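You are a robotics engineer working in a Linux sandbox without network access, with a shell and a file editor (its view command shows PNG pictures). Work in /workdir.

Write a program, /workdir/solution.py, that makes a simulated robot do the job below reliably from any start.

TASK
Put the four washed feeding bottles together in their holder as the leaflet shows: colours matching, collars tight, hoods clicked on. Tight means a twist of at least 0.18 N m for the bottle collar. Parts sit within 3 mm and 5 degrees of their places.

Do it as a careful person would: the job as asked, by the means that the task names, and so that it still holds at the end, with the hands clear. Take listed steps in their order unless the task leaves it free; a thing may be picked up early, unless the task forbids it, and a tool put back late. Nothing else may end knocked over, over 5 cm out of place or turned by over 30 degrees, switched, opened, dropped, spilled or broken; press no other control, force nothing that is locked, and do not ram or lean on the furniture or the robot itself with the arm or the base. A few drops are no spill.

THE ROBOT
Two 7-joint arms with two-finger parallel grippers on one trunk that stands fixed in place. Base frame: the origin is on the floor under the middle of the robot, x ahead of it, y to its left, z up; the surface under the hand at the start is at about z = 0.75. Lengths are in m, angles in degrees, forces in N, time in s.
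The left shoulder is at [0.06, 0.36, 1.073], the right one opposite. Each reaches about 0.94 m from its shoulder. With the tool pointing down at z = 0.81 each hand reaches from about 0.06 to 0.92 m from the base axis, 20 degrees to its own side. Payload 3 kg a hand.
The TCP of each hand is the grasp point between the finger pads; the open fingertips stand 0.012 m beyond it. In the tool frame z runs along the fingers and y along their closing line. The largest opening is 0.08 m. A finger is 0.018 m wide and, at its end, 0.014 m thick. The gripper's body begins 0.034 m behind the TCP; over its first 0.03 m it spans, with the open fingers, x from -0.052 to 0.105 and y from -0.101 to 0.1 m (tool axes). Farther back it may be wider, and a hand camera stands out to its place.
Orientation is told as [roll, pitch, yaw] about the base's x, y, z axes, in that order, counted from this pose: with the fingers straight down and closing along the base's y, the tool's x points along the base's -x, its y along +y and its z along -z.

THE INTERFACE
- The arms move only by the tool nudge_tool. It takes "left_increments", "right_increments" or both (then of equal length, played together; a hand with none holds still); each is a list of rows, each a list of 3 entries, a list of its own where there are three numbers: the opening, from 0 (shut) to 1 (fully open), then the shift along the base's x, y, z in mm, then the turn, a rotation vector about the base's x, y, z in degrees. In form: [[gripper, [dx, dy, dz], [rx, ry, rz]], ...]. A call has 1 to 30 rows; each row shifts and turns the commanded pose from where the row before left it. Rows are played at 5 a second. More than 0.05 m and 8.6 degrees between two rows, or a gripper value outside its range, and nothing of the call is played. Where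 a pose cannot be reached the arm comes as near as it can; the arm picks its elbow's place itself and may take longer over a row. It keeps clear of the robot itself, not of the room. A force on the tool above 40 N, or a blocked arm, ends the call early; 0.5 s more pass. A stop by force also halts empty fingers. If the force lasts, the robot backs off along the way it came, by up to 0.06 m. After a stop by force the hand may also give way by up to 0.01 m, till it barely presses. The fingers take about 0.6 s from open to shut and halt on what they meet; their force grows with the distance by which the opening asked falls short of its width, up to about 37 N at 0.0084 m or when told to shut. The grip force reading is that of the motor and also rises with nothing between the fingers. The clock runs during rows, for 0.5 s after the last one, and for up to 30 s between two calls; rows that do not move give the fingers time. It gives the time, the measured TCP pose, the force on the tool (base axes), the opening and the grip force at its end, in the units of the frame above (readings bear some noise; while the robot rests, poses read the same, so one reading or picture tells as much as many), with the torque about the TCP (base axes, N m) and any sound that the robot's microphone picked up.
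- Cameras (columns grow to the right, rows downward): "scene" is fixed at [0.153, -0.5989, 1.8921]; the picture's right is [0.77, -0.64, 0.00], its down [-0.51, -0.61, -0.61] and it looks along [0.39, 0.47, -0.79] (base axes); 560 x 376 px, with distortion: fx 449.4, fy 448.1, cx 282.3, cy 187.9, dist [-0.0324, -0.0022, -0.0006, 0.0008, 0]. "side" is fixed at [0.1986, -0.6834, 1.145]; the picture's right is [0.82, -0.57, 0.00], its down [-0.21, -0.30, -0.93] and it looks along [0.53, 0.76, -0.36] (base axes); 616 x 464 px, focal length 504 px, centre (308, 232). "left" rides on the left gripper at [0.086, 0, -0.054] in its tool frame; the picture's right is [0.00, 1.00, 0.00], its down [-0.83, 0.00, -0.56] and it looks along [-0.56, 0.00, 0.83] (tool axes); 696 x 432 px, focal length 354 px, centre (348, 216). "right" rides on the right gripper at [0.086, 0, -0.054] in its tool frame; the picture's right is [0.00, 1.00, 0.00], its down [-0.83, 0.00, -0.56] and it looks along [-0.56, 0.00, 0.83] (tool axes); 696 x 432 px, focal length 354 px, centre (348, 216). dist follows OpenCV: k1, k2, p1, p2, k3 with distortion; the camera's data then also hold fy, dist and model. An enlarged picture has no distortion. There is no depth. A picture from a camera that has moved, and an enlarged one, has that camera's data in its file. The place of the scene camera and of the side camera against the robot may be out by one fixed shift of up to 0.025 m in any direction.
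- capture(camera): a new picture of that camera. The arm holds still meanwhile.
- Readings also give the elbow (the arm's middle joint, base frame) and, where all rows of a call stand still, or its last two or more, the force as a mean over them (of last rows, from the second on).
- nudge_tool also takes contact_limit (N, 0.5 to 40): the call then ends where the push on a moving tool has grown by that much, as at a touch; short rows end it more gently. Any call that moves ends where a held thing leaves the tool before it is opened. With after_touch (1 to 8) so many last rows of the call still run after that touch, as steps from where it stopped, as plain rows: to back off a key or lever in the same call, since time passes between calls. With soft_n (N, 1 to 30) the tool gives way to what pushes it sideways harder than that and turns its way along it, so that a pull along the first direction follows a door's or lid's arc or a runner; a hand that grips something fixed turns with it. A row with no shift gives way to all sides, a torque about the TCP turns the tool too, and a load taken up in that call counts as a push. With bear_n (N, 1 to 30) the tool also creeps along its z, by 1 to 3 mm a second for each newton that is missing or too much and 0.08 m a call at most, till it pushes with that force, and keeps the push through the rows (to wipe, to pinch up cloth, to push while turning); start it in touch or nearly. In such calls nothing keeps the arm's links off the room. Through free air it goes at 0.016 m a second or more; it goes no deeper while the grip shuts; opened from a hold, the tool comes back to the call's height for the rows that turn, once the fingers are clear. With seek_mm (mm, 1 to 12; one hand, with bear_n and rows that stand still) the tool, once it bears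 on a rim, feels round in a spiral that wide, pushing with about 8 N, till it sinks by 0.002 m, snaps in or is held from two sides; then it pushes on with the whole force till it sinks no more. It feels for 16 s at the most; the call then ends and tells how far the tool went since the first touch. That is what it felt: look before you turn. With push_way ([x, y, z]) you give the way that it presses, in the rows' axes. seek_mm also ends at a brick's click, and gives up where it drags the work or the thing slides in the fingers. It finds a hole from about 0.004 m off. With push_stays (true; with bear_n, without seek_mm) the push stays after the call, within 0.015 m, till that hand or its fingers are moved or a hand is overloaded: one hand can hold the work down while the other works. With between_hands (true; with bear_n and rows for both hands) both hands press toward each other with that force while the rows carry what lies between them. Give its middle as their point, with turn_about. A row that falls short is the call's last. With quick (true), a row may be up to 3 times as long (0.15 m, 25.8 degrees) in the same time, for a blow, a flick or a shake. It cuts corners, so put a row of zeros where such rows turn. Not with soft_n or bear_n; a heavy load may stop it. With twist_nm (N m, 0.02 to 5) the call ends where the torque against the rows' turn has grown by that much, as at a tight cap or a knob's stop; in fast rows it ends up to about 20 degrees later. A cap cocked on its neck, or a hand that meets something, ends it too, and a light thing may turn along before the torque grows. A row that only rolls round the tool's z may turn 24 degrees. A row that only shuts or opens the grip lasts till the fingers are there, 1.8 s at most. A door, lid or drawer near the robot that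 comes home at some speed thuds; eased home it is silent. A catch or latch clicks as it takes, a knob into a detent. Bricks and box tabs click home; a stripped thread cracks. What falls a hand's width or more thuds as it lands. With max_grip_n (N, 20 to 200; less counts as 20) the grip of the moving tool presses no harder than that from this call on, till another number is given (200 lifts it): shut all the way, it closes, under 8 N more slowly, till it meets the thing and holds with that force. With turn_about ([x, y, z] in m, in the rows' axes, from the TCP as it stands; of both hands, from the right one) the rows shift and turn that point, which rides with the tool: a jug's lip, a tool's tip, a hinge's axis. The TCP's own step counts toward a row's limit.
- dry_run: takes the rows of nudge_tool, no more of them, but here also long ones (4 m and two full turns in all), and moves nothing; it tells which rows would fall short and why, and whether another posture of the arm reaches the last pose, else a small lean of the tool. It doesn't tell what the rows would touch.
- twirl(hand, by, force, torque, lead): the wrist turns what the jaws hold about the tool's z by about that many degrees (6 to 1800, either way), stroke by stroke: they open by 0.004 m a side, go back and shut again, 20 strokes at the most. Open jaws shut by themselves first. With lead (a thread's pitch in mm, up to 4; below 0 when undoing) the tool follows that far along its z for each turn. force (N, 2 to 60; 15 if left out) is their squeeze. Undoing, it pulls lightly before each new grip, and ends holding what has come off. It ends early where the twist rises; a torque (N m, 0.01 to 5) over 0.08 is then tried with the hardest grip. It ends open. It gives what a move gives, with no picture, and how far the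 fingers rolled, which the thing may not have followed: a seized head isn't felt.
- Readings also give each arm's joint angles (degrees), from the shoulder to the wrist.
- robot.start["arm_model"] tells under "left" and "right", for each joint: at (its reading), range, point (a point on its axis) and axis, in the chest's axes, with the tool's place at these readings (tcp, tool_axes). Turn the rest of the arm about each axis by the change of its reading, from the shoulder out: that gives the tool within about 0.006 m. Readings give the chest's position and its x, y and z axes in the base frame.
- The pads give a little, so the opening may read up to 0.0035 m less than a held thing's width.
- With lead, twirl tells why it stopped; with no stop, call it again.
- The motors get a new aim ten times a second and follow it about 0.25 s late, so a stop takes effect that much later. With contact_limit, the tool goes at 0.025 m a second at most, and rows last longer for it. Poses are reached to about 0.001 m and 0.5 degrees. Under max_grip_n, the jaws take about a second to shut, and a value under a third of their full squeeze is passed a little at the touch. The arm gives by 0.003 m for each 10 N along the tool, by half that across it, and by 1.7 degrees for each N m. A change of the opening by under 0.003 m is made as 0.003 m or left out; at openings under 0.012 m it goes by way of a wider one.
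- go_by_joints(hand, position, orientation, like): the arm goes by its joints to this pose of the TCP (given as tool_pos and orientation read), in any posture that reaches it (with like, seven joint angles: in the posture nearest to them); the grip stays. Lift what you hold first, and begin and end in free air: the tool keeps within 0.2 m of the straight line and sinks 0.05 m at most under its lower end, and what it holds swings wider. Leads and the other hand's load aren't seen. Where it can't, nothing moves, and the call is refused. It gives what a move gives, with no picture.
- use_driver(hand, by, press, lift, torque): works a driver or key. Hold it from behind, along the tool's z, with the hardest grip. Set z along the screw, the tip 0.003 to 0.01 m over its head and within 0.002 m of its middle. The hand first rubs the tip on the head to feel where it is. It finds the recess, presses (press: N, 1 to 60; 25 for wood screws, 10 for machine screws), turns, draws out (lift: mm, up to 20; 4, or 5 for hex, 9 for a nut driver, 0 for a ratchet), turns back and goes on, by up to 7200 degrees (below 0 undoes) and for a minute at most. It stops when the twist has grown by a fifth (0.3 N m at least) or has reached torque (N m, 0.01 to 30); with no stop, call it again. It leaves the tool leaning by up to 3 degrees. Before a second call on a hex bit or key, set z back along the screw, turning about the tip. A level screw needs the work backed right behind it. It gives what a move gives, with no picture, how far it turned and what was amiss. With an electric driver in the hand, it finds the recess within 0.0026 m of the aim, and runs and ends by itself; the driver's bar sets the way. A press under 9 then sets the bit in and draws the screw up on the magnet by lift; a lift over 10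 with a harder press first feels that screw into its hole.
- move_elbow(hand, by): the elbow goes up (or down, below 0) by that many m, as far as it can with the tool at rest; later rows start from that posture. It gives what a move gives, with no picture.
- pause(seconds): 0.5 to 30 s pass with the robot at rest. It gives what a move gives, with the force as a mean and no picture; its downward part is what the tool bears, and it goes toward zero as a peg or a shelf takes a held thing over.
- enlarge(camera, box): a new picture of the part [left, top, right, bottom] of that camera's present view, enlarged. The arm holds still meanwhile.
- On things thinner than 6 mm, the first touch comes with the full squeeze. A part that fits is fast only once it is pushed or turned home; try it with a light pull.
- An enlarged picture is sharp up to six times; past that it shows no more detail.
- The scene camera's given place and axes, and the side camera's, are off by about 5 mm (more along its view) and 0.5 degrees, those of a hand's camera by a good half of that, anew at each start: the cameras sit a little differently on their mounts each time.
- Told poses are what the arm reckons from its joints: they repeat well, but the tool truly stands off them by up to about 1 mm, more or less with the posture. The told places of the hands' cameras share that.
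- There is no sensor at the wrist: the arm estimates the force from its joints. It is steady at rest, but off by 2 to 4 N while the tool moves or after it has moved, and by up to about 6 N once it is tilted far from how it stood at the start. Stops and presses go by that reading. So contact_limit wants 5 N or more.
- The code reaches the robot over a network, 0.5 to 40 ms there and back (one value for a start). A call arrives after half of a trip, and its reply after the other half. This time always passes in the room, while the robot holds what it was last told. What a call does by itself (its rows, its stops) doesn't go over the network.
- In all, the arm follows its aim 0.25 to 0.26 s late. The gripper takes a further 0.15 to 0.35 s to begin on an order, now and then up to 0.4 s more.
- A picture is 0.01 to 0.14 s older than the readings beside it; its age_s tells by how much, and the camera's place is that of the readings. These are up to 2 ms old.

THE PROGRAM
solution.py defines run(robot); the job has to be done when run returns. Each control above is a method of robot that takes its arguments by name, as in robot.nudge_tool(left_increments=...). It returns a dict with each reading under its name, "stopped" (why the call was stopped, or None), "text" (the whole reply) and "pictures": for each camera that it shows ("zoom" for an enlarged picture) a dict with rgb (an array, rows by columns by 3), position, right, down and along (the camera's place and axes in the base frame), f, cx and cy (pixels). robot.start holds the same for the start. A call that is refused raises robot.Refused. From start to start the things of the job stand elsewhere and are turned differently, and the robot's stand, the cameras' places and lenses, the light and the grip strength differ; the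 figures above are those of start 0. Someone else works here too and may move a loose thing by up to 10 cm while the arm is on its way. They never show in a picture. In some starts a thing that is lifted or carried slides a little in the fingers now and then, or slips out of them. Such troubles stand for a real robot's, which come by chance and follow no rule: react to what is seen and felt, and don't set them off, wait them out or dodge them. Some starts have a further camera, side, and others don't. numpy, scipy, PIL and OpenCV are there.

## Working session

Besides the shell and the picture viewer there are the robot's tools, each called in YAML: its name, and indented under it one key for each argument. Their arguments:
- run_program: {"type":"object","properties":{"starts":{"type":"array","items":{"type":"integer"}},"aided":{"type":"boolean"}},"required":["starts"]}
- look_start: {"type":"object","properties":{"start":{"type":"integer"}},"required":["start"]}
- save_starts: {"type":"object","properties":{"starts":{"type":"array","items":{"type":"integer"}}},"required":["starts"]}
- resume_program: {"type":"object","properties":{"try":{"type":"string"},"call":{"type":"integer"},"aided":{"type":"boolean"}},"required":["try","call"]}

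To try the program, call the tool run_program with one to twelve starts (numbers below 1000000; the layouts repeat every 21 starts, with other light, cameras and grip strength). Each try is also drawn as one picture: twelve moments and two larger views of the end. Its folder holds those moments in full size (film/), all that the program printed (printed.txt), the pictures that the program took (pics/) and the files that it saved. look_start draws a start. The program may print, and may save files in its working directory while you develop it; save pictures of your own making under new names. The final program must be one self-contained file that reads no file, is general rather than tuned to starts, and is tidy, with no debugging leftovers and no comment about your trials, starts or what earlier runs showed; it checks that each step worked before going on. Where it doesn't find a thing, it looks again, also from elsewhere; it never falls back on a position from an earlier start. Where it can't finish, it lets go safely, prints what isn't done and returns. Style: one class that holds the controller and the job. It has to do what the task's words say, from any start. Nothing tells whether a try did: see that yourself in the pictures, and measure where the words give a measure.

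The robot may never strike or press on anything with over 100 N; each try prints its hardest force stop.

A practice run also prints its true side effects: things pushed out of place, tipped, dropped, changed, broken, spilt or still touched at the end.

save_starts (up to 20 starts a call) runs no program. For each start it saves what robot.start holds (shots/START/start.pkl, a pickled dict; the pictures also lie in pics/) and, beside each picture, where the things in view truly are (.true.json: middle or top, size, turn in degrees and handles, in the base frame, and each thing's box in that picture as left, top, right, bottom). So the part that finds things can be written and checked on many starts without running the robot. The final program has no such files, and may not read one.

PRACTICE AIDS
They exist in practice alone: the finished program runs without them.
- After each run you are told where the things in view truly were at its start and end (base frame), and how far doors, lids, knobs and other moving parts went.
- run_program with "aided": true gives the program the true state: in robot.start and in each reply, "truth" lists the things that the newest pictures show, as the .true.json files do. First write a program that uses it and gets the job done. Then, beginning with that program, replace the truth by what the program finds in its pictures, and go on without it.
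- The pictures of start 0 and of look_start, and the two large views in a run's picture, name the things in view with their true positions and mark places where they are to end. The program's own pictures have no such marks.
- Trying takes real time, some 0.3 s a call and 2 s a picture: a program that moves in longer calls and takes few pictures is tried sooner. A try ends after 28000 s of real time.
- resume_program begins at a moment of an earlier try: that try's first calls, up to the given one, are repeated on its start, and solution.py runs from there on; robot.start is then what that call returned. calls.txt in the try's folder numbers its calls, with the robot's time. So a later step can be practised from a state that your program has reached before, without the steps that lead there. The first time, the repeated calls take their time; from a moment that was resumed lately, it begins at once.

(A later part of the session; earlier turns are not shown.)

run_program:
  starts: [253,256,258,261,264,269]
  aided: true

```text
start 253: the program ran to its end; ended at 469 s after 264 calls; force stops 0; side effects: none; picture: runs/033_start253/film.png
truly, at the start (base frame, m): bottle holder middle [0.624, 0.031, 0.767], turned -91.0 degrees; feeding bottle middle [0.615, 0.337, 0.814], turned -94.0 degrees; vent tube middle [0.527, 0.425, 0.77], turned 97.0 degrees; rubber teat middle [0.451, -0.195, 0.777], turned -87.0 degrees; feeding bottle middle [0.415, 0.285, 0.814], turned 26.0 degrees; vent tube middle [0.531, 0.286, 0.77], turned -84.0 degrees; rubber teat middle [0.559, -0.357, 0.777], turned -171.0 degrees; feeding bottle middle [0.706, 0.403, 0.814], turned -31.0 degrees; vent tube middle [0.634, 0.444, 0.767], turned 12.0 degrees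; rubber teat middle [0.639, -0.311, 0.777], turned 9.0 degrees; feeding bottle middle [0.447, 0.438, 0.814], turned 172.0 degrees; vent tube middle [0.781, 0.322, 0.791], turned -54.0 degrees; rubber teat middle [0.702, -0.327, 0.777], turned 70.0 degrees; bottle collar middle [0.535, -0.267, 0.768], turned -87.0 degrees; bottle hood middle [0.836, -0.26, 0.773], turned 72.0 degrees; bottle collar middle [0.691, -0.226, 0.768], turned 82.0 degrees
truly, at the end (base frame, m): bottle holder middle [0.623, 0.022, 0.767], turned -88.0 degrees; feeding bottle middle [0.615, 0.337, 0.814], turned -94.0 degrees; vent tube middle [0.527, 0.425, 0.77], turned 97.0 degrees; rubber teat middle [0.45, -0.195, 0.777], turned -87.0 degrees; feeding bottle middle [0.415, 0.285, 0.814], turned 26.0 degrees; vent tube middle [0.531, 0.286, 0.77], turned -84.0 degrees; rubber teat middle [0.559, -0.357, 0.777], turned -171.0 degrees; feeding bottle middle [0.625, -0.016, 0.816], turned 167.0 degrees; vent tube middle [0.634, 0.444, 0.767], turned 12.0 degrees; rubber teat middle [0.639, -0.311, 0.777], turned 9.0 degrees; feeding bottle middle [0.447, 0.438, 0.814], turned 172.0 degrees; vent tube middle [0.625, -0.016, 0.847], turned 146.0 degrees; rubber teat middle [0.625, -0.016, 0.894], turned -97.0 degrees; bottle collar middle [0.535, -0.267, 0.768], turned -87.0 degrees; bottle hood middle [0.836, -0.26, 0.773], turned 72.0 degrees; bottle collar middle [0.691, -0.226, 0.768], turned 82.0 degrees
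[264 t469] All four bottles are put together.

start 256: the program ran to its end; ended at 462 s after 264 calls; force stops 0; side effects: none; picture: runs/033_start256/film.png
truly, at the start (base frame, m): bottle holder middle [0.529, 0.026, 0.767], turned -73.0 degrees; feeding bottle middle [0.4, 0.441, 0.814], turned -35.0 degrees; vent tube middle [0.578, 0.336, 0.77], turned -15.0 degrees; rubber teat middle [0.415, -0.188, 0.777], turned -90.0 degrees; feeding bottle middle [0.386, 0.297, 0.814], turned 123.0 degrees; vent tube middle [0.468, 0.4, 0.77], turned 52.0 degrees; rubber teat middle [0.385, -0.424, 0.769], turned 19.0 degrees; feeding bottle middle [0.661, 0.392, 0.814], turned -11.0 degrees; vent tube middle [0.476, 0.3, 0.77], turned 114.0 degrees; rubber teat middle [0.584, -0.417, 0.769], turned -94.0 degrees; feeding bottle middle [0.571, 0.412, 0.814], turned -63.0 degrees; vent tube middle [0.632, 0.204, 0.765], turned -163.0 degrees; rubber teat middle [0.818, -0.352, 0.769], turned -16.0 degrees; bottle collar middle [0.495, -0.265, 0.768], turned -90.0 degrees; bottle hood middle [0.655, -0.348, 0.781], turned -90.0 degrees; bottle collar middle [0.663, -0.197, 0.768], turned -158.0 degrees
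truly, at the end (base frame, m): bottle holder middle [0.528, 0.026, 0.767], turned -77.0 degrees; feeding bottle middle [0.5, 0.139, 0.816], turned 162.0 degrees; vent tube middle [0.578, 0.336, 0.77], turned -15.0 degrees; rubber teat middle [0.415, -0.188, 0.777], turned -90.0 degrees; feeding bottle middle [0.386, 0.297, 0.814], turned 123.0 degrees; vent tube middle [0.468, 0.4, 0.77], turned 52.0 degrees; rubber teat middle [0.385, -0.424, 0.769], turned 19.0 degrees; feeding bottle middle [0.661, 0.392, 0.814], turned -11.0 degrees; vent tube middle [0.476, 0.3, 0.77], turned 114.0 degrees; rubber teat middle [0.584, -0.417, 0.769], turned -94.0 degrees; feeding bottle middle [0.571, 0.412, 0.814], turned -63.0 degrees; vent tube middle [0.5, 0.139, 0.847], turned -35.0 degrees; rubber teat middle [0.5, 0.139, 0.894], turned 179.0 degrees; bottle collar middle [0.5, 0.139, 0.871], turned -128.0 degrees; bottle hood middle [0.5, 0.139, 0.898], turned -91.0 degrees; bottle collar middle [0.663, -0.197, 0.768], turned -158.0 degrees
[264 t462] All four bottles are put together.

start 258: the program ran to its end; ended at 511 s after 286 calls; force stops 0; side effects: none; picture: runs/033_start258/film.png
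truly, at the start (base frame, m): bottle holder middle [0.582, -0.021, 0.767], turned -70.0 degrees; feeding bottle middle [0.526, 0.368, 0.814], turned 54.0 degrees; vent tube middle [0.451, 0.218, 0.77], turned -136.0 degrees; rubber teat middle [0.415, -0.238, 0.777], turned -90.0 degrees; feeding bottle middle [0.421, 0.321, 0.814], turned -92.0 degrees; vent tube middle [0.55, 0.257, 0.77], turned 97.0 degrees; rubber teat middle [0.534, -0.474, 0.769], turned 115.0 degrees; feeding bottle middle [0.684, 0.382, 0.814], turned -40.0 degrees; vent tube middle [0.544, 0.182, 0.768], turned 179.0 degrees; rubber teat middle [0.415, -0.397, 0.777], turned -85.0 degrees; feeding bottle middle [0.495, 0.293, 0.814], turned -90.0 degrees; vent tube middle [0.706, 0.258, 0.791], turned -63.0 degrees; rubber teat middle [0.687, -0.244, 0.777], turned -1.0 degrees; bottle collar middle [0.676, -0.463, 0.764], turned -93.0 degrees; bottle hood middle [0.655, -0.398, 0.781], turned -90.0 degrees; bottle collar middle [0.709, -0.323, 0.765], turned 24.0 degrees
truly, at the end (base frame, m): bottle holder middle [0.591, -0.031, 0.767], turned -70.0 degrees; feeding bottle middle [0.551, 0.078, 0.816], turned -107.0 degrees; vent tube middle [0.451, 0.218, 0.77], turned -136.0 degrees; rubber teat middle [0.415, -0.238, 0.777], turned -90.0 degrees; feeding bottle middle [0.421, 0.321, 0.814], turned -92.0 degrees; vent tube middle [0.55, 0.257, 0.77], turned 97.0 degrees; rubber teat middle [0.534, -0.474, 0.769], turned 115.0 degrees; feeding bottle middle [0.684, 0.382, 0.814], turned -40.0 degrees; vent tube middle [0.782, 0.367, 0.762], turned -137.0 degrees; rubber teat middle [0.415, -0.397, 0.777], turned -85.0 degrees; feeding bottle middle [0.495, 0.293, 0.814], turned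 -90.0 degrees; vent tube middle [0.551, 0.079, 0.847], turned 138.0 degrees; rubber teat middle [0.551, 0.079, 0.894], turned -162.0 degrees; bottle collar middle [0.551, 0.078, 0.871], turned -130.0 degrees; bottle hood middle [0.551, 0.078, 0.898], turned -90.0 degrees; bottle collar middle [0.709, -0.323, 0.765], turned 24.0 degrees
[286 t510] All four bottles are put together.

start 261: the program ran to its end; ended at 617 s after 343 calls; force stops 0; side effects: none; picture: runs/033_start261/film.png
truly, at the start (base frame, m): bottle holder middle [0.73, -0.022, 0.767], turned -95.0 degrees; feeding bottle middle [0.655, 0.292, 0.814], turned -32.0 degrees; vent tube middle [0.749, 0.22, 0.77], turned 39.0 degrees; rubber teat middle [0.565, -0.238, 0.777], turned -90.0 degrees; feeding bottle middle [0.57, 0.283, 0.814], turned -87.0 degrees; vent tube middle [0.654, 0.197, 0.807], turned -87.0 degrees; rubber teat middle [0.645, -0.238, 0.777], turned -90.0 degrees; feeding bottle middle [0.8, 0.34, 0.814], turned 97.0 degrees; vent tube middle [0.55, 0.345, 0.77], turned -166.0 degrees; rubber teat middle [0.681, -0.472, 0.769], turned -132.0 degrees; feeding bottle middle [0.665, 0.376, 0.814], turned 140.0 degrees; vent tube middle [0.906, 0.188, 0.762], turned 77.0 degrees; rubber teat middle [0.854, -0.242, 0.775], turned 136.0 degrees; bottle collar middle [0.645, -0.315, 0.768], turned -90.0 degrees; bottle hood middle [0.828, -0.442, 0.78], turned -131.0 degrees; bottle collar middle [0.835, -0.308, 0.768], turned 1.0 degrees
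truly, at the end (base frame, m): bottle holder middle [0.731, -0.04, 0.767], turned -94.0 degrees; feeding bottle middle [0.655, 0.292, 0.814], turned -32.0 degrees; vent tube middle [0.749, 0.22, 0.77], turned 39.0 degrees; rubber teat middle [0.565, -0.238, 0.777], turned -90.0 degrees; feeding bottle middle [0.57, 0.282, 0.814], turned -87.0 degrees; vent tube middle [0.654, 0.197, 0.807], turned -87.0 degrees; rubber teat middle [0.61, -0.491, 0.769], turned -150.0 degrees; feeding bottle middle [0.8, 0.34, 0.814], turned 97.0 degrees; vent tube middle [0.722, -0.156, 0.847], turned 53.0 degrees; rubber teat middle [0.721, -0.156, 0.894], turned 171.0 degrees; feeding bottle middle [0.721, -0.156, 0.816], turned 86.0 degrees; vent tube middle [0.906, 0.188, 0.762], turned 77.0 degrees; rubber teat middle [0.854, -0.242, 0.775], turned 136.0 degrees; bottle collar middle [0.645, -0.315, 0.768], turned -90.0 degrees; bottle hood middle [0.828, -0.442, 0.78], turned -131.0 degrees; bottle collar middle [0.835, -0.308, 0.768], turned 1.0 degrees
[222 t396] Setback: the right hand missed the amber teat
[343 t617] All four bottles are put together.

start 264: the program ran to its end; ended at 554 s after 300 calls; force stops 0; side effects: none; picture: runs/033_start264/film.png
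truly, at the start (base frame, m): bottle holder middle [0.652, 0.082, 0.767], turned -87.0 degrees; feeding bottle middle [0.619, 0.505, 0.814], turned 13.0 degrees; vent tube middle [0.574, 0.417, 0.77], turned -114.0 degrees; rubber teat middle [0.512, -0.141, 0.777], turned -89.0 degrees; feeding bottle middle [0.485, 0.443, 0.814], turned -53.0 degrees; vent tube middle [0.605, 0.345, 0.77], turned -114.0 degrees; rubber teat middle [0.568, -0.142, 0.777], turned -164.0 degrees; feeding bottle middle [0.791, 0.245, 0.806], turned 141.0 degrees; vent tube middle [0.688, 0.308, 0.77], turned 122.0 degrees; rubber teat middle [0.672, -0.139, 0.777], turned -89.0 degrees; feeding bottle middle [0.633, 0.419, 0.814], turned -11.0 degrees; vent tube middle [0.809, 0.497, 0.767], turned -59.0 degrees; rubber teat middle [0.735, -0.115, 0.777], turned 30.0 degrees; bottle collar middle [0.593, -0.217, 0.768], turned -89.0 degrees; bottle hood middle [0.793, -0.336, 0.779], turned 73.0 degrees; bottle collar middle [0.79, -0.245, 0.768], turned -127.0 degrees
truly, at the end (base frame, m): bottle holder middle [0.653, 0.083, 0.767], turned -87.0 degrees; feeding bottle middle [0.619, 0.505, 0.814], turned 13.0 degrees; vent tube middle [0.65, 0.12, 0.847], turned 17.0 degrees; rubber teat middle [0.512, -0.141, 0.777], turned -89.0 degrees; feeding bottle middle [0.651, 0.121, 0.816], turned 147.0 degrees; vent tube middle [0.605, 0.345, 0.77], turned -114.0 degrees; rubber teat middle [0.568, -0.142, 0.777], turned -164.0 degrees; feeding bottle middle [0.791, 0.245, 0.806], turned 141.0 degrees; vent tube middle [0.688, 0.308, 0.77], turned 122.0 degrees; rubber teat middle [0.65, 0.121, 0.894], turned 108.0 degrees; feeding bottle middle [0.633, 0.419, 0.814], turned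 -11.0 degrees; vent tube middle [0.809, 0.497, 0.767], turned -59.0 degrees; rubber teat middle [0.735, -0.114, 0.777], turned 30.0 degrees; bottle collar middle [0.593, -0.217, 0.768], turned -89.0 degrees; bottle hood middle [0.793, -0.336, 0.779], turned 73.0 degrees; bottle collar middle [0.651, 0.121, 0.871], turned -163.0 degrees
[111 t194] Setback: the right hand missed the amber teat
[300 t554] All four bottles are put together.

start 269: the program ran to its end; ended at 590 s after 314 calls; force stops 0; side effects: none; picture: runs/033_start269/film.png
truly, at the start (base frame, m): bottle holder middle [0.679, 0.087, 0.767], turned -81.0 degrees; feeding bottle middle [0.744, 0.488, 0.814], turned 76.0 degrees; vent tube middle [0.514, 0.353, 0.765], turned 120.0 degrees; rubber teat middle [0.565, -0.138, 0.777], turned -90.0 degrees; feeding bottle middle [0.588, 0.464, 0.814], turned -12.0 degrees; vent tube middle [0.638, 0.332, 0.77], turned 114.0 degrees; rubber teat middle [0.667, -0.136, 0.777], turned -5.0 degrees; feeding bottle middle [0.873, 0.261, 0.806], turned 116.0 degrees; vent tube middle [0.722, 0.315, 0.807], turned -88.0 degrees; rubber teat middle [0.725, -0.138, 0.777], turned -90.0 degrees; feeding bottle middle [0.746, 0.38, 0.814], turned 174.0 degrees; vent tube middle [0.9, 0.349, 0.791], turned 40.0 degrees; rubber teat middle [0.831, -0.127, 0.777], turned 40.0 degrees; bottle collar middle [0.638, -0.262, 0.768], turned 128.0 degrees; bottle hood middle [0.805, -0.298, 0.781], turned -90.0 degrees; bottle collar middle [0.92, -0.284, 0.76], turned -58.0 degrees
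truly, at the end (base frame, m): bottle holder middle [0.678, 0.088, 0.767], turned -78.0 degrees; feeding bottle middle [0.744, 0.488, 0.814], turned 76.0 degrees; vent tube middle [0.514, 0.353, 0.765], turned 120.0 degrees; rubber teat middle [0.565, -0.138, 0.777], turned -90.0 degrees; feeding bottle middle [0.588, 0.464, 0.814], turned -12.0 degrees; vent tube middle [0.638, 0.332, 0.77], turned 114.0 degrees; rubber teat middle [0.686, 0.051, 0.894], turned -164.0 degrees; feeding bottle middle [0.686, 0.051, 0.816], turned -44.0 degrees; vent tube middle [0.722, 0.315, 0.807], turned -88.0 degrees; rubber teat middle [0.725, -0.138, 0.777], turned -90.0 degrees; feeding bottle middle [0.746, 0.38, 0.814], turned 174.0 degrees; vent tube middle [0.686, 0.051, 0.847], turned -120.0 degrees; rubber teat middle [0.831, -0.127, 0.777], turned 40.0 degrees; bottle collar middle [0.638, -0.262, 0.768], turned 128.0 degrees; bottle hood middle [0.805, -0.298, 0.781], turned -90.0 degrees; bottle collar middle [0.92, -0.284, 0.76], turned -58.0 degrees
[124 t227] Setback: the right hand missed the amber teat
[314 t590] All four bottles are put together.
```

```bash
cd /workdir && cat runs/033_start264/log.txt | cut -c1-330; for r in 261 269; do echo == $r; grep -B7 -A2 FAILED runs/033_start$r/log.txt | cut -c1-300; done
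```

```text
ONLY blue /workdir/runs/033_start264
[38 t50] SURVEY [0.6519 0.0831 0.76  ] 4 blocks; wanted [] cpu 31 [array([-1.1, -1.1, -5.9]), array([ 0.2, -0.8, -2.3])]
   weak: []
[38 t50] ROOM [0. 0. 0.] [1.7, 1.7, 1.7, 1.8]
[38 t50] STEP bottle wall 185 cpu 37
[38 t50]  take left bottle/blue [483.9 443.4 758.4] t0 q0.77 slant 0 w0.05
[48 t99]    down [ 0.2 -0.2 -0.3] F [1.7, -0.4, 1.0] tilt 0
[49 t100]    seen bottle/blue [483.4 443.3 758.2] t0 q0.81 moved [-0.7 -0.1 -0.2]  ERR [-1.7  0.3  0.2] tilt 0 tool [-0.5, -0.4, 0.0] w 0.0489 34.6
[52 t103]    held d[-0.1  0.9 -0.4] da[-0.7 -0.3  0. ] q0.82 w0.0489 f34.1  ERR [-2.2 -0.5  0.7] tilt 0
[57 t109]    held d[ 0.  -0.3  0. ] da[ 0.1  0.2 -0. ] q0.77 w0.0489 f33.5  ERR [-2.   0.3  0.1] tilt 1
[57 t109]    stack blue [648.8 121.4 760. ] d[-1.  -0.7 -0. ] off-ring [0. 0.] q [0.62] 
[60 t114]    stop stopped in row 12 (left hand): the force on the tool changed by as much as was asked None [0.6495, 0.1215, 0.8461] F [0.6, 1.2, 1.8] w 0.0489
[60 t114]    down [ 0.4 -0.3  0.7] F [0.6, 1.2, 1.8] tilt 1
[65 t120]    stack blue [648.7 121.5 760. ] d[-0.1  0.1 -0. ] off-ring [0. 0.] q [0.64] 
[65 t120]    seated bottle/blue [649.3 121.7 760.1] t0 q0.72 off [0.6 0.1 0.1]  ERR [-1.  -0.3  0.1] tilt 0
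[65 t120] STEP tube wall 277 cpu 40
[65 t120]  take left tube/white [610.1 401.  762.8] t78 q0.68 slant 45 w0.015
[67 t128]    posture left [-14.8, 19.6, 41.9, 98.4, -13.6, 67.1, 30.8] [-6.1, -50.0, 0.3, 149.6, 0.1, 80.4, -6.0]
[78 t143]    down [ 0.  -0.1  0.9] F [3.9, 0.6, 3.6] tilt 34
[79 t144]    seen tube/white [607.6 401.7 762.8] t79 q0.55 moved [-2.5  0.7 -0. ]  ERR [-3.2  0.9  0.9] tilt 78 tool [-0.4, -33.8, -23.3] w 0.0127 34.5
[82 t146]    held d[ 0.4 -0.8  2.2] da[0.2 0.8 0.2] q0.47 w0.0127 f34.1  ERR [-2.8  0.2 -1.2] tilt 78
[89 t155]    held d[-3.1  0.5 -2.3] da[-0.1 -2.4 -0.2] q0.34 w0.0127 f33.9  ERR [ 0.5 -0.1  1.7] tilt 1
[89 t155]    stack blue [649.2 121.5 760. ] d[ 0.5 -0.1 -0. ] off-ring [0.2 0.2] q [0.41, 0.5]  ERR [-0.8 -0.5 -0. ] tilt 0
[92 t163]    down [ 1.4 -0.1  1.6] F [0.2, -1.4, 3.5] tilt 46
[97 t168]    stack blue [649.4 121.5 760. ] d[ 0.2  0.  -0. ] off-ring [0.2 0.2] q [0.59, 0.64]  ERR [-0.6 -0.5 -0. ] tilt 0
[97 t168]    seated tube/white [649.2 121.1 806.9] t0 q0.61 off [-0.2 -0.3  0.9]  ERR [-0.9  0.3  0.9] tilt 0
[97 t168] STEP teat wall 363 cpu 45
[97 t168]  take right teat/amber [ 672.2 -138.7  758.7] t0 q0.67 slant 0 w0.025
[107 t189]    down [ 0.3 -0.1  0.4] F [-0.6, 0.1, -0.3] tilt 0
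[108 t190]    stop stopped in row 2 (right hand): the held thing left the tool None [0.6717, -0.1388, 0.7759] F [-0.5, -1.2, -0.5] w 0.0174
[111 t194]    seen teat/amber [ 671.5 -138.6  758.7] t0 q0.66 moved [-0.8  0.  -0. ]  ERR [-0.6  0.4  0.5] tilt 0 tool [0.1, -0.3, -0.1] w 0.0798 0.0
[111 t194] FAILED
Setback: the right hand missed the amber teat
[115 t202]    posture right [-13.6, 22.1, 39.2, 94.6, -14.8, 68.3, 29.1] [-5.9, -49.9, 0.0, 149.5, -0.1, 80.4, -5.9]
[148 t242] SURVEY [0.6519 0.0831 0.76  ] 4 blocks; wanted [] cpu 27 [array([-0. , -0.6, -6. ]), array([ 0.3, -0.9, -2.4])]
   weak: []
[148 t242] STEP teat wall 500 cpu 75
[148 t242]  take right teat/amber [ 672.2 -138.2  759. ] t0 q0.67 slant 0 w0.025
[157 t284]    down [ 0.5 -0.3 -1. ] F [-1.5, -0.4, 1.0] tilt 1
[158 t285]    seen teat/amber [ 673.1 -138.6  758.9] t1 q0.65 moved [ 1.2 -0.4 -0.1]  ERR [1.4 0.3 0.7] tilt 0 tool [-0.3, -0.9, 165.3] w 0.0216 4.0
[160 t287]    stop stopped in row 1 (right hand): the held thing left the tool None [0.6731, -0.1388, 0.8441] F [-0.8, -0.7, -0.2] w 0.0213
[161 t287]    held d[ 1.6 -0.  -0.1] da[-0.   4.2 -0. ] q0.77 w0.0213 f3.6  ERR [0.9 0.2 0.4] tilt 0
[166 t292]    held d[ 0.4 -0.2 -0.6] da[ 0.1 -0.8 -0. ] q0.78 w0.0213 f3.1  ERR [1.5 0.2 1.3] tilt 3
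[166 t292]    stack blue [650.4 122.1 760. ] d[ 0.4 -0.4  0. ] off-ring [-0.1  0.2] q [0.34, 0.52, 0.38]  ERR [0.4 0.1 0. ] tilt 0
[169 t296]    down [0.1 0.1 1.2] F [-1.4, -0.9, 2.1] tilt 3
[171 t300]    down [0.2 0.2 0.4] F [-0.7, -0.6, 2.5] tilt 3
[176 t305]    stack blue [650.4 122.3 760. ] d[-0.   0.2 -0. ] off-ring [-0.3  0.2] q [0.57, 0.59, 0.2]  ERR [0.4 0.3 0. ] tilt 0
[176 t305]    seated teat/amber [651.1 122.1 874.6] t0 q0.65 off [ 0.7 -0.2 -0.4]  ERR [ 0.   0.  -0.6] tilt 0
[176 t305] STEP collar wall 576 cpu 79
[176 t305]  take right collar/blue [ 790.1 -244.   758.4] t1 q0.53 slant 0 w0.0492
[185 t319]    down [-0.   0.4  0.8] F [-0.9, -0.6, 1.6] tilt 1
[186 t320]    seen collar/blue [ 790.9 -244.6  758.3] t1 q0.59 moved [ 0.7 -0.5 -0.1]  ERR [-0.1 -0.5  0.3] tilt 0 tool [0.4, 0.3, 149.9] w 0.0484 34.3
[189 t323]    held d[-0.6  0.1  0.4] da[0.1 0.  0. ] q0.64 w0.0484 f34.3  ERR [-0.2  0.4 -0.7] tilt 0
[194 t329]    held d[-0.2 -0.3 -0.2] da[-0.2 -0.3 -0. ] q0.64 w0.0484 f34.4  ERR [-0.4  0.4  0. ] tilt 1
[194 t329]    stack blue [651.1 122.2 760. ] d[ 0.7 -0.1 -0. ] off-ring [0.2 0.1] q [0.59, 0.52, 0.39, 0.63]  ERR [1.1 0.2 0. ] tilt 0
[197 t336]    stop stopped in row 19 (right hand): the force on the tool changed by as much as was asked None [0.6517, 0.1221, 0.886] F [-1.5, -0.6, -1.0] w 0.0484
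[197 t336]    down [0.2 0.4 4. ] F [-1.5, -0.6, -1.0] tilt 0
[198 t354]    bear {'bear_n': 8, 'seek_mm': 3, 'push_way': [0, 0, -1]} [0.6495, 0.1217, 0.8802] F [3.8, 0.5, 8.9] w 0.0481 ['the right tool went since the first touch: [-0.0018, -0.0003, -0.0006]']
[203 t360]    stack blue [651.7 121.7 760. ] d[ 0.6 -0.5 -0. ] off-ring [ 0.6 -0.4] q [0.63, 0.56, 0.0, 0.66]  ERR [0.7 0.7 0. ] tilt 0
[203 t360]    seated collar/blue [651.2 121.5 865.1] t1 q0.51 off [-0.4 -0.1 -1.4]  ERR [0.2 0.7 0.1] tilt 0
[203 t360] STEP tightening wall 673 cpu 83
[208 t372]    stack blue [649.3 121.2 760. ] d[-2.4 -0.5 -0. ] off-ring [ 0.1 -0.5] q [0.61, 0.44, 0.0, 0.25, 0.4]  ERR [-1.7  0.2  0. ] tilt 0
[211 t378]    down [-0.6 -0.  -0.4] F [-0.9, 1.1, 2.5] tilt 0
[214 t382]    bear {'bear_n': 6} [0.65, 0.1208, 0.8822] F [-1.1, 0.8, 5.5] w 0.0481 
[215 t388]    bear {'bear_n': 6} [0.6505, 0.1209, 0.8802] F [2.1, -0.7, 7.1] w 0.0481 
[222 t402]    bear {'bear_n': 6} [0.651, 0.1206, 0.8823] F [-1.5, 0.2, 5.8] w 0.0478 
[223 t408]    bear {'bear_n': 6} [0.6511, 0.1212, 0.8803] F [0.1, 1.5, 6.3] w 0.0481 
[230 t422]    bear {'bear_n': 6} [0.652, 0.1214, 0.8824] F [0.0, 1.0, 5.8] w 0.0481 
[231 t429]    bear {'bear_n': 6} [0.6516, 0.1216, 0.8814] F [1.6, 1.2, 5.1] w 0.0481 
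[237 t436] STEP tightening wall 798 cpu 84
[239 t443]    posture left [-34.5, 33.8, 70.0, 96.8, -33.3, 73.1, -149.5] [-5.7, -50.1, 0.0, 149.6, -0.2, 80.3, -5.7]
[240 t446]    posture right [-18.5, -51.1, 9.1, 149.7, 7.4, 80.8, -13.9] [49.5, 20.8, 3.6, 111.1, -115.2, 61.8, -43.3]
[244 t450]    stack blue [650.6 122.  760. ] d[1.3 0.8 0. ] off-ring [ 0.2 -0.4] q [0.0, 0.0, 0.0, 0.67, 0.4]  ERR [-0.4  0.   0. ] tilt 0
[252 t468]    stack blue [650.4 121.9 760. ] d[-0.1 -0.1 -0. ] off-ring [ 0.2 -0.3] q [0.49, 0.66, 0.0, 0.67, 0.48]  ERR [-0.6 -0.1  0. ] tilt 0
[255 t475]    down [ 0.2 -0.4  0.1] F [0.9, 0.1, 1.1] tilt 0
[262 t485]    twist left True [(0.03, 0.0), (0.44, -0.34), (0.43, -0.36), (0.4, -0.45), (0.5, -0.51), (0.67, -0.71)] F [-0.3, -2.4, -0.9] [-2.8, 1.9, 4.3] [49.5, 56.7, -0.2, 90.0, -122.4, 66.8, -27.6]
[268 t500] STEP hood wall 907 cpu 87
[270 t505]    posture right [51.6, 21.1, 1.0, 110.4, -114.2, 61.0, -43.4] [-5.6, -50.0, -0.1, 149.6, -0.3, 80.3, -5.8]
[270 t505]  take right hood/blue [ 674.1 -298.6  758.3] t0 q0.80 slant 0 w0.048600000000000004
[279 t520]    down [-0.2  0.6 -0.2] F [-0.4, -0.9, 0.8] tilt 1
[280 t521]    seen hood/blue [ 674.2 -298.8  758.3] t1 q0.73 moved [-0.3 -0.7  0.1]  tool [0.2, -0.9, 30.1] w 0.0478 6.1
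[283 t524]    held d[-0.   0.2  0.5] da[-0.1  0.3 -0. ] q0.83 w0.0478 f6.3 
[288 t530]    held d[-0.4  0.2  0.3] da[-0.1 -0.3  0. ] q0.84 w0.0478 f5.7 
[288 t530]    stack blue [650.6 122.6 760. ] d[ 0.2  0.7 -0. ] off-ring [ 0.4 -0.1] q [0.34, 0.53, 0.0, 0.57, 0.46]  ERR [-0.4  0.6 -0. ] tilt 0
[291 t537]    down [ 0.8 -0.   0.6] F [-1.3, -1.5, 2.7] tilt 0
[293 t541]    stop  snap [0.6517, 0.1229, 0.8941] F [-4.0, -2.3, 21.2] w 0.0489
[293 t541]    bear {'bear_n': 22, 'push_way': [0, 0, -1]} [0.6517, 0.1229, 0.8941] F [-4.0, -2.3, 21.2] w 0.0489 
[294 t544]    bear {'bear_n': 1, 'push_way': [0, 0, -1]} [0.6513, 0.122, 0.8943] F [-0.7, -1.2, 1.8] w 0.0489 
[299 t548]    stack blue [650.6 121.5 760. ] d[-0.1 -1.1 -0. ] off-ring [ 0.3 -0.6] q [0.58, 0.47, 0.0, 0.0, 0.33]  ERR [-0.4  0.5 -0. ] tilt 0
[299 t548]    seated hood/blue [650.1 121.3 874.3] t0 q0.76 off [-0.4 -0.2 -0.2] 
All four bottles are put together.
[300 t554] END wall 1003 cpu 91
== 261
[202 t363]    bear {'bear_n': 6} [0.7219, -0.1571, 0.8821] F [-1.8, -1.1, 5.8] w 0.0482 
[203 t370]    bear {'bear_n': 6} [0.7219, -0.1571, 0.8818] F [-0.5, -1.0, 5.3] w 0.0482 
[209 t377] STEP tightening wall 722 cpu 60
[209 t377]  take right teat/amber [ 644.8 -238.2  758.5] t1 q0.66 slant 0 w0.025
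[218 t390]    down [-0.3 -0.1  0.1] F [0.4, 0.5, 1.0] tilt 0
[219 t392]    stop stopped in row 3 (right hand): the held thing left the tool None [0.6442, -0.2385, 0.7755] F [0.3, 0.4, 0.4] w 0.0174
[222 t396]    seen teat/amber [ 644.3 -238.3  758.5] t0 q0.60 moved [-0.3 -0.1  0. ]  ERR [-0.8  0.6  0.2] tilt 0 tool [0.3, -0.4, -0.1] w 0.08 0.1
[222 t396] FAILED
Setback: the right hand missed the amber teat
[258 t446] SURVEY [ 0.7304 -0.0412  0.76  ] 4 blocks; wanted [] cpu 27 [array([-1.5,  1.6, -0.9]), array([-2. ,  0.3,  1.6])]
== 269
[109 t199]    seated tube/white [687.6  48.9 807. ] t1 q0.66 off [-0.8 -0.7  1. ]  ERR [ 1.9 -0.8  1. ] tilt 0
[109 t199] STEP teat wall 397 cpu 48
[109 t199]  take right teat/amber [ 667.2 -135.9  758.9] t5 q0.55 slant 0 w0.025
[111 t206]    posture left [-4.4, 26.1, 39.4, 92.2, -30.8, 59.4, -120.1] [-5.7, -50.0, -0.2, 149.6, 0.0, 80.3, -5.9]
[120 t221]    down [ 0.9 -0.1 -0.7] F [-0.2, 0.7, 0.7] tilt 0
[121 t222]    stop stopped in row 3 (right hand): the held thing left the tool None [0.6677, -0.1357, 0.7748] F [-0.6, 0.4, 0.4] w 0.0178
[124 t227]    seen teat/amber [ 666.7 -135.5  758.9] t0 q0.66 moved [-0.6 -1.1  0. ]  ERR [-0.3  0.5  0.6] tilt 0 tool [0.1, -0.5, -0.2] w 0.08 0.0
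[124 t227] FAILED
Setback: the right hand missed the amber teat
[128 t235]    posture right [-22.0, 24.8, 50.2, 95.2, -20.3, 69.1, 33.0] [-6.3, -50.0, 0.2, 149.6, 0.3, 80.3, -6.0]
```

```bash
cd /workdir && cat /tmp/simall.txt | cut -c1-420
```

```text
L0 left 0 robot 1277s calls 631 cpu 76 | L:bl 0°c2.2 ROOM [ -0. -10.] 4 
  bottle | L:bl 0°c1.0 >bl 0°c1.0 | L:ye 0°c1.0 >ye 0°c1.1 | L:pi 0°c1.1 >pi 0°c1.1 | L:gr 0°c1.1 >gr 0°c1.1 
  tube | L:wh(79) 34°c2.2 >bl 45°c2.7 | L:wh(78) 49°c3.5 >ye 30°c2.5 | L:wh(78) 33°c2.2 >pi 45°c4.9 | L:wh(79) 19°c2.6 RELAY(0.50,0.09) 13°c1.6 | L:wh(78) 33°c2.3 >gr 45°c2.7 
  teat | L:am 1°c1.5 >bl 0°c1.4 | R:am 0°c1.5 >gr 0°c1.5 | L:am 12°c1.5 >pi 15°c1.6 | R:am 16°c1.6 >ye 15°c1.6 
  collar | R:gr 0°c1.1 >gr 0°c1.2 | R:ye J 6°c1.2 >ye 15°c1.3 | L:pi J 1°c1.4 >pi 0°c1.1 | L:bl J 30°c3.3 RELAY(0.49,0.60) 30°c1.7 | R:bl* 45°c2.9 RELAY(0.49,0.12) 45°c2.7 | L:bl J 0°c1.3 >bl 0°c1.1 
  tightening J J | bl by right c1.7 | ye by right c1.7 | gr by right c1.8 | pi by right c2.0 
  hood J | L:bl 0°c1.1 >bl 0°c1.0 | R:gr 1°c1.1 >gr 0°c1.1 | R:ye 10°c1.3 >ye 0°c1.1 | R:pi 31°c1.7 >pi J 30°c3.7
  NOTES [('ring/blue', 'near', 'left', 'hand', 'ring', -2), ('teat/amber', 'far', 'right', 'hand', 'box1000', -7), ('run_down/green', 'near', 'right', 'hand', 'box1000', -7), ('run_down/yellow', 'near', 'right', 'hand', 'box1000', -7), ('run_down/yellow', 'near', 'right', 'forearm', 'box1000', -2), ('collar/blue', 'far', 'right', 'hand', 'box1000', -7), ('collar/blue', 'far', 'right', 'forearm', 'box1000', -6), ('tig
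L1 left 0 robot 1171s calls 586 cpu 75 | L:bl 0°c2.2 ROOM [  0. -10.] 0 
  bottle | L:ye 0°c1.0 >ye 0°c1.0 | L:pi 0°c1.1 >pi 0°c1.0 | L:gr 0°c1.4 >gr 0°c1.1 | L:bl 15°c1.4 >bl 15°c1.2 
  tube | L:wh J 0°c1.4 >bl 0°c1.4 | L:wh(78) 33°c2.2 >ye 45°c2.7 | L:wh(71) 41°c2.5 >pi 30°c2.6 | L:wh(79) 31°c5.4 RELAY(0.54,0.03) 3°c1.3 | R:wh(78) 18°c1.7 >gr 60°c3.7 
  teat | R:am J 1°c1.4 >ye 0°c1.4 | R:am 0°c1.4 >bl 0°c1.4 | R:am 0°c1.6 >gr 0°c1.4 | R:am 1°c1.5 >pi 0°c1.9 
  collar | R:bl 0°c1.1 >bl 0°c1.2 | R:gr J 1°c1.4 >gr 0°c1.1 | R:ye 1°c1.4 >ye 0°c1.2 | R:pi 0°c1.2 >pi 0°c1.6 
  tightening J J | bl by right c1.7 | ye by right c1.7 | gr by right c1.8 | pi by right c2.2 
  hood J | R:bl 1°c1.0 >bl 0°c1.1 | R:ye 1°c1.1 >ye 0°c1.1 | R:pi 0°c1.3 >pi 0°c1.5 | R:gr 15°c1.4 >gr 30°c1.6
  NOTES []
L2 left 0 robot 1199s calls 585 cpu 76 | L:bl 0°c2.2 ROOM [  0. -10.] 8 
  bottle | L:pi 0°c1.0 >pi 0°c1.0 | L:gr 0°c1.1 >gr 0°c1.1 | L:bl 0°c1.1 >bl 0°c1.0 | L:ye(52) 23°c2.5 >ye 75°c11.5 
  tube | L:wh 15°c1.7 >pi 15°c1.6 | L:wh(79) J 34°c2.2 >bl 45°c2.7 | L:wh(79) 34°c2.3 >ye 45°c2.7 | R:wh(78) 39°c4.9 >gr 45°c2.7 
  teat | L:am 1°c1.5 >pi 0°c1.4 | R:am 2°c1.5 >gr 0°c1.5 | R:am 16°c1.6 >ye 15°c1.6 | L:am 11°c1.7 >bl 15°c1.6 
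  collar | R:gr 0°c1.1 >gr 0°c1.2 | R:ye J 15°c1.2 >ye J 15°c1.3 | L:pi J 1°c1.7 >pi 0°c1.1 | R:bl J 30°c1.9 >bl 30°c3.3 
  tightening J J | bl by right c1.8 | ye by right c1.8 | gr by right c1.9 | pi by right c2.0 
  hood J | R:gr 1°c1.1 >gr 0°c1.1 | R:ye 16°c1.3 >ye 15°c1.3 | R:bl 7°c1.2 >bl 15°c1.9 | R:pi 26°c1.6 >pi 45°c4.0
  NOTES [('tube/white', 'far', 'left', 'forearm', 'box1000', -13), ('teat/amber', 'far', 'right', 'forearm', 'box1000', -69), ('teat/amber', 'far', 'right', 'hand', 'box1000', -2), ('collar/green', 'far', 'right', 'forearm', 'box1000', -58), ('run_down/green', 'near', 'right', 'forearm', 'box1000', -122), ('run_down/green', 'near', 'right', 'hand', 'box1000', -2), ('collar/yellow', 'far', 'right', 'forearm', 'box1000
L3 left 0 robot 1157s calls 576 cpu 73 
  bottle | L:ye 0°c1.0 >ye 0°c1.1 | L:pi 0°c1.0 >pi 0°c1.0 | L:gr 0°c1.2 >gr 0°c1.1 | L:bl 15°c1.5 >bl 15°c1.2 
  tube | L:wh 0°c1.5 >bl 0°c1.5 | L:wh(67) 26°c2.0 >ye 45°c2.7 | L:wh(77) 23°c2.9 >gr 60°c3.7 | L:wh(79) 12°c1.6 RELAY(0.50,-0.02) 12°c1.5 | L:wh(78) J 33°c2.2 >pi 45°c2.7 
  teat | R:am 0°c1.4 >ye 0°c1.4 | R:am 1°c1.5 >gr 0°c1.4 | R:am 1°c1.6 >bl 0°c1.5 | R:am 15°c1.9 >pi 15°c2.1 
  collar | R:gr 1°c1.2 >gr 0°c1.1 | R:bl 8°c1.2 >bl 15°c1.4 | R:ye 0°c1.5 >ye 0°c1.2 | R:pi 14°c1.5 >pi 15°c2.0 
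  tightening J J J | bl by right c1.7 | pi by right c1.7 | ye by right c1.8 J J | gr by left c1.8 
  hood J | R:bl 11°c1.4 >bl 0°c1.1 | R:ye 1°c1.2 >ye 0°c1.0 | R:gr 3°c1.3 >gr 0°c1.0 | R:pi 4°c1.1 >pi 15°c1.7
  NOTES [('run_down/pink', 'near', 'right', 'short', -27)]
L4 left 0 robot 1184s calls 587 cpu 78 | R:bl 0°c2.2 ROOM [0. 0.] -4 
  bottle | L:ye 0°c1.0 >ye 0°c1.0 | L:gr 0°c1.1 >gr 0°c1.0 | L:pi 15°c1.5 >pi 15°c1.2 | L:bl 15°c1.6 >bl 15°c1.2 
  tube | L:wh(86) 56°c3.6 >ye 30°c2.6 | L:wh(78) 35°c2.2 >gr 45°c4.9 | L:wh(78) 26°c2.5 >bl 60°c5.9 | L:wh(78) 17°c1.7 RELAY(0.45,0.02) 12°c1.6 | L:wh(78) 48°c3.0 >pi 30°c2.6 
  teat | R:am 1°c1.5 >bl 0°c1.4 | R:am 15°c1.6 >ye 15°c1.6 | R:am 1°c1.8 >pi 0°c1.9 | R:am 15°c2.3 >gr 15°c1.5 
  collar | R:bl 1°c1.0 >bl 0°c1.1 | R:gr J 1°c1.1 >gr 0°c1.2 | R:ye 15°c1.5 >ye 15°c1.3 | R:pi J 1°c1.2 >pi 0°c1.5 
  tightening J J | bl by right c1.8 | pi by right c1.8 | ye by right c1.8 | gr by right c2.1 
  hood J | R:ye 0°c1.0 >ye 0°c1.1 | R:bl 1°c1.1 >bl 0°c1.1 | R:pi 1°c1.0 >pi 0°c1.5 | R:gr 14°c1.4 >gr 15°c1.2
  NOTES []
L5 left 0 robot 1216s calls 606 cpu 121 | L:bl 0°c2.2 ROOM [  0. -10.] 8 
  bottle | L:ye 0°c1.0 >ye 0°c1.1 | L:gr 0°c1.2 >gr 0°c1.1 | L:pi 0°c1.2 >pi 0°c1.1 | L:bl 15°c1.6 >bl 15°c1.2 
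  tube | L:wh(78) 36°c3.5 >pi 45°c2.8 | R:wh(78) J 37°c5.5 >gr 45°c2.7 | L:wh(72)* J 19°c2.4 RELAY(0.43,0.03) 12°c2.2 | L:wh(78) 33°c2.3 >ye 45°c2.7 | L:wh(79)* 11°c5.6 RELAY(0.43,0.03) 12°c1.8 | L:wh(78) 33°c2.3 >bl 45°c2.7 
  teat | R:am 0°c1.5 >ye 0°c1.4 | R:am 1°c1.5 >gr 0°c1.4 | R:am 1°c1.6 >bl 0°c1.6 | L:am 0°c1.7 >pi 0°c1.4 
  collar | R:gr 1°c1.4 >gr 0°c1.1 | R:bl 0°c1.0 >bl 0°c1.4 | R:ye J 15°c1.4 >ye 15°c1.2 | L:pi J 1°c2.3 >pi 0°c1.2 
  tightening J J | bl by right c1.7 | ye by right c1.7 | gr by right c1.8 | pi by right c1.9 
  hood J | R:ye 11°c1.4 >ye 0°c1.0 | R:bl 2°c1.1 >bl 0°c1.2 | R:gr 10°c1.6 >gr 15°c1.2 | R:pi 15°c1.2 >pi 15°c2.1
  NOTES [('tube/white', 'far', 'right', 'other arm', 'z1.1', 'z1.1', -54), ('tube/white', 'far', 'right', 'other arm', 'z1.0', 'z1.1', -39), ('tube/white', 'far', 'right', 'other arm', 'z0.9', 'z1.1', -8)]
L7 left 0 robot 1133s calls 565 cpu 75 
  bottle | L:ye 0°c1.0 >ye 0°c1.0 | L:pi 0°c1.0 >pi 0°c1.0 | L:gr 0°c1.1 >gr 0°c1.1 | L:bl 0°c1.1 >bl 0°c1.0 
  tube | L:wh 1°c1.5 >bl 0°c1.4 | L:wh 4°c1.6 >ye 0°c1.4 | L:wh(77) 32°c2.3 >gr 45°c4.9 | L:wh(78) J 29°c4.7 >pi 60°c5.8 
  teat | R:am 2°c1.4 >bl 0°c1.4 | R:am 1°c1.5 >gr 0°c1.4 | R:am 1°c1.6 >ye 0°c1.4 | R:am 17°c1.8 >pi 15°c1.9 
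  collar | R:gr J 1°c1.1 >gr 0°c1.1 | R:bl 0°c1.1 >bl 0°c1.2 | R:ye J 1°c1.2 >ye 0°c1.1 | R:pi 1°c1.2 >pi 0°c1.6 
  tightening J J J | bl by right c1.8 | pi by right c1.8 | ye by right c1.9 J J | gr by left c1.8 
  hood J | R:ye 1°c1.0 >ye 0°c1.1 | R:bl 2°c1.1 >bl 0°c1.0 | R:gr 33°c1.8 >gr 15°c1.2 | R:pi 30°c1.8 >pi 30°c2.0
  NOTES [('run_down/pink', 'near', 'right', 'forearm', 'box1000', -51), ('tighten0', 'near', 'right', 'forearm', 'box1000', -51)]
L8 left 0 robot 1182s calls 590 cpu 79 | L:bl 0°c2.2 ROOM [  0. -10.] 8 
  bottle | L:ye 0°c1.0 >ye 0°c1.1 | L:pi 0°c1.1 >pi 0°c1.1 | L:bl 0°c1.4 >bl 0°c1.2 | L:gr 0°c1.1 >gr 0°c1.7 
  tube | L:wh 0°c1.4 >bl 0°c1.5 | L:wh(78) 19°c2.4 >ye 60°c3.7 | R:wh(86) J 27°c3.6 >gr 60°c3.7 | L:wh(78)* 23°c5.6 RELAY(0.43,-0.07) 13°c1.1 | L:wh(78) 33°c2.2 >pi 45°c2.7 
  teat | R:am 1°c1.4 >pi 0°c1.4 | R:am 0°c1.5 >ye 0°c1.4 | R:am 1°c1.6 >bl 0°c1.4 | R:am 15°c1.7 >gr 15°c1.5 
  collar | R:gr 0°c1.1 >gr 0°c1.1 | R:bl 1°c1.1 >bl 0°c1.2 | R:pi J 1°c1.1 >pi 0°c1.1 | R:ye J 0°c1.4 >ye 0°c1.1 
  tightening J J J | bl by right c1.8 | ye by right c1.9 | pi by right c2.1 J J | gr by left c1.8 
  hood J | R:bl 0°c1.1 >bl 0°c1.1 | R:pi 0°c1.1 >pi 0°c1.0 | R:ye 1°c1.1 >ye 0°c1.0 | R:gr 5°c1.5 >gr 15°c1.1
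  NOTES [('tube/white', 'far', 'right', 'other arm', 'z1.0', 'z1.1', -18), ('tube/white', 'far', 'right', 'other arm', 'z1.1', 'z1.1', -34)]
L10 left 0 robot 1201s calls 596 cpu 114 
  bottle | L:ye 0°c1.0 >ye 0°c1.0 | L:gr 1°c1.1 >gr 0°c1.1 | L:pi 0°c1.1 >pi 0°c1.1 | L:bl 0°c1.2 >bl 0°c1.0 
  tube | L:wh(78) 33°c2.2 >pi 45°c2.7 | L:wh(71) 29°c2.1 >bl 45°c2.7 | L:wh(78)* J 3°c2.4 RELAY(0.52,0.15) 3°c1.8 | R:wh(78) 18°c1.8 >gr 60°c3.7 | R:wh(71)* J 20°c5.2 RELAY(0.52,0.08) 12°c2.1 | R:wh(78) 18°c1.7 >ye 60°c3.7 
  teat | R:am 0°c1.4 >gr 0°c1.4 | R:am 2°c1.6 >ye 0°c1.4 | R:am 1°c1.5 >bl 0°c1.7 | L:am 1°c1.8 >pi 0°c1.4 
  collar | R:gr J 0°c1.1 >gr 0°c1.1 | R:ye 0°c1.2 >ye 0°c1.2 | R:bl J 2°c1.2 >bl 15°c1.4 J | L:pi J 1°c2.2 >pi 0°c1.2 
  tightening J J | ye by right c1.7 | bl by right c1.7 | gr by right c1.7 | pi by right c1.9 
  hood J | R:ye 1°c1.2 >ye 0°c1.0 | R:bl 1°c1.1 >bl 0°c1.3 | R:gr 14°c1.5 >gr 15°c1.2 | R:pi 14°c1.2 >pi 15°c2.3
  NOTES [('tube/white', 'far', 'right', 'other arm', 'z1.1', 'z1.1', -63), ('tube/white', 'far', 'right', 'other arm', 'z1.0', 'z1.1', -49), ('tube/white', 'far', 'right', 'other arm', 'z0.9', 'z1.1', -31), ('run_down/yellow', 'near', 'right', 'forearm', 'box1000', -63), ('collar/blue', 'far', 'right', 'forearm', 'box1000', -53)]
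L11 left 0 robot 1153s calls 568 cpu 74 
  bottle | L:pi 0°c1.1 >pi 0°c1.0 | L:ye 0°c1.0 >ye 0°c1.1 | L:bl 0°c1.1 >bl 0°c1.0 | L:gr 0°c1.1 >gr 0°c1.6 
  tube | L:wh(71) 30°c2.2 >pi 45°c2.7 | L:wh(78) J 33°c2.2 >bl 45°c2.7 | R:wh(81) 21°c4.9 >ye 60°c3.8 | R:wh(86) J J 26°c5.8 >gr 60°c3.7 
  teat | R:am 0°c1.5 >ye 0°c1.5 | R:am 1°c1.5 >gr 0°c1.4 | R:am 1°c1.5 >bl 0°c1.5 | R:am(26) 8°c1.8 >pi 30°c2.0 
  collar | R:ye 1°c1.2 >ye 0°c1.1 | R:bl 0°c1.2 >bl 0°c1.2 | R:gr 0°c1.3 >gr 0°c1.1 | R:pi J 8°c1.4 >pi 15°c1.2 
  tightening J J | pi by right c1.7 | bl by right c1.9 J J | gr by left c1.8 | ye by left c1.9 
  hood J | R:ye 0°c1.1 >ye 0°c1.1 | R:bl 11°c1.4 >bl 0°c1.0 | R:gr 1°c1.3 >gr 0°c1.0 | R:pi 15°c1.3 >pi 15°c1.2
  NOTES [('tube/white', 'far', 'right', 'other arm', 'z1.0', 'z1.1', -55), ('tube/white', 'far', 'right', 'other arm', 'z0.9', 'z1.1', -27), ('tube/white', 'far', 'right', 'other arm', 'z1.1', 'z1.1', -47)]
L12 left 17 robot 229s calls 119 cpu 43 
  bottle | L:pi 0°c1.0 >pi 0°c1.0 | L:gr 0°c1.0 >gr 0°c1.0 | L:ye 0°c1.1 >ye 0°c1.0 | L:bl 0°c1.2 >bl 0°c1.0 
  tube | L:wh(71) 27°c1.9 >pi 45°c2.7 | L:wh(78) 33°c2.3 >bl 45°c2.7 | L:wh(78) 32°c4.4 >ye 60°c3.6 !!! the white tube is out of reach !!! the white tube is out of reach !!! the white tube is out of reach GAVE UP
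  NOTES []
L13 left 0 robot 1195s calls 597 cpu 107 | L:bl 0°c2.2 ROOM [  0. -10.] 8 
  bottle | L:ye 0°c1.0 >ye 0°c1.1 | L:pi 0°c1.1 >pi 0°c1.1 | L:bl 0°c1.3 >bl 0°c1.1 | L:gr 0°c1.2 >gr 0°c1.6 
  tube | L:wh 0°c1.4 >bl 0°c1.5 | L:wh(78) J 28°c5.4 >ye 60°c3.7 | L:wh(78) 16°c2.0 >pi 75°c7.2 | L:wh(78)* J 3°c5.0 RELAY(0.48,-0.09) 4°c1.0 | R:wh(78) 48°c2.9 >gr 30°c2.5 
  teat | R:am 0°c1.5 >bl 0°c1.4 | R:am 0°c1.5 >ye 0°c1.4 | R:am 14°c1.8 >pi 15°c1.6 | R:am J 31°c2.1 >gr 30°c2.0 
  collar | R:gr 0°c1.3 >gr 0°c1.2 | R:pi 1°c1.4 >pi 0°c1.2 | R:ye J 15°c1.4 >ye 15°c1.2 J | R:bl J 0°c1.6 >bl 0°c1.2 
  tightening J J | bl by right c1.7 | ye by right c1.8 | pi by right c2.1 J J | gr by left c1.8 
  hood J | R:bl 0°c1.1 >bl 0°c1.0 | R:pi 0°c1.0 >pi 0°c1.1 | R:ye 2°c1.2 >ye 0°c1.0 | R:gr 16°c1.4 >gr 15°c1.1
  NOTES []
L14 left 0 robot 1130s calls 563 cpu 66 
  bottle | L:pi 0°c1.0 >pi 0°c1.0 | L:bl 0°c1.1 >bl 0°c1.1 | L:gr 0°c1.0 >gr 0°c1.2 | L:ye 15°c1.5 >ye 15°c1.4 
  tube | L:wh(71) 11°c1.6 >gr 60°c3.9 | L:wh(73) J 43°c2.8 >pi 30°c2.5 | L:wh(79) 19°c1.6 >ye 60°c3.7 | L:wh(78) 35°c2.7 >bl 45°c2.7 
  teat | R:am 1°c1.4 >ye 0°c1.5 | R:am 1°c1.5 >gr 0°c1.4 | R:am 1°c1.5 >bl 0°c1.5 | R:am 15°c1.8 >pi 15°c2.0 
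  collar | R:gr 1°c1.0 >gr 0°c1.1 | R:ye 1°c1.2 >ye 0°c1.2 | R:bl 1°c1.2 >bl 0°c1.2 | R:pi J 15°c1.2 >pi 15°c1.8 
  tightening J J | pi by right c1.8 | bl by right c1.8 | ye by right c2.0 J J | gr by left c1.8 
  hood J | R:ye 1°c1.0 >ye 0°c1.1 | R:bl 4°c1.1 >bl 15°c1.3 | R:gr 6°c1.2 >gr 15°c1.2 | R:pi 45°c2.6 >pi 45°c2.8
  NOTES []
```

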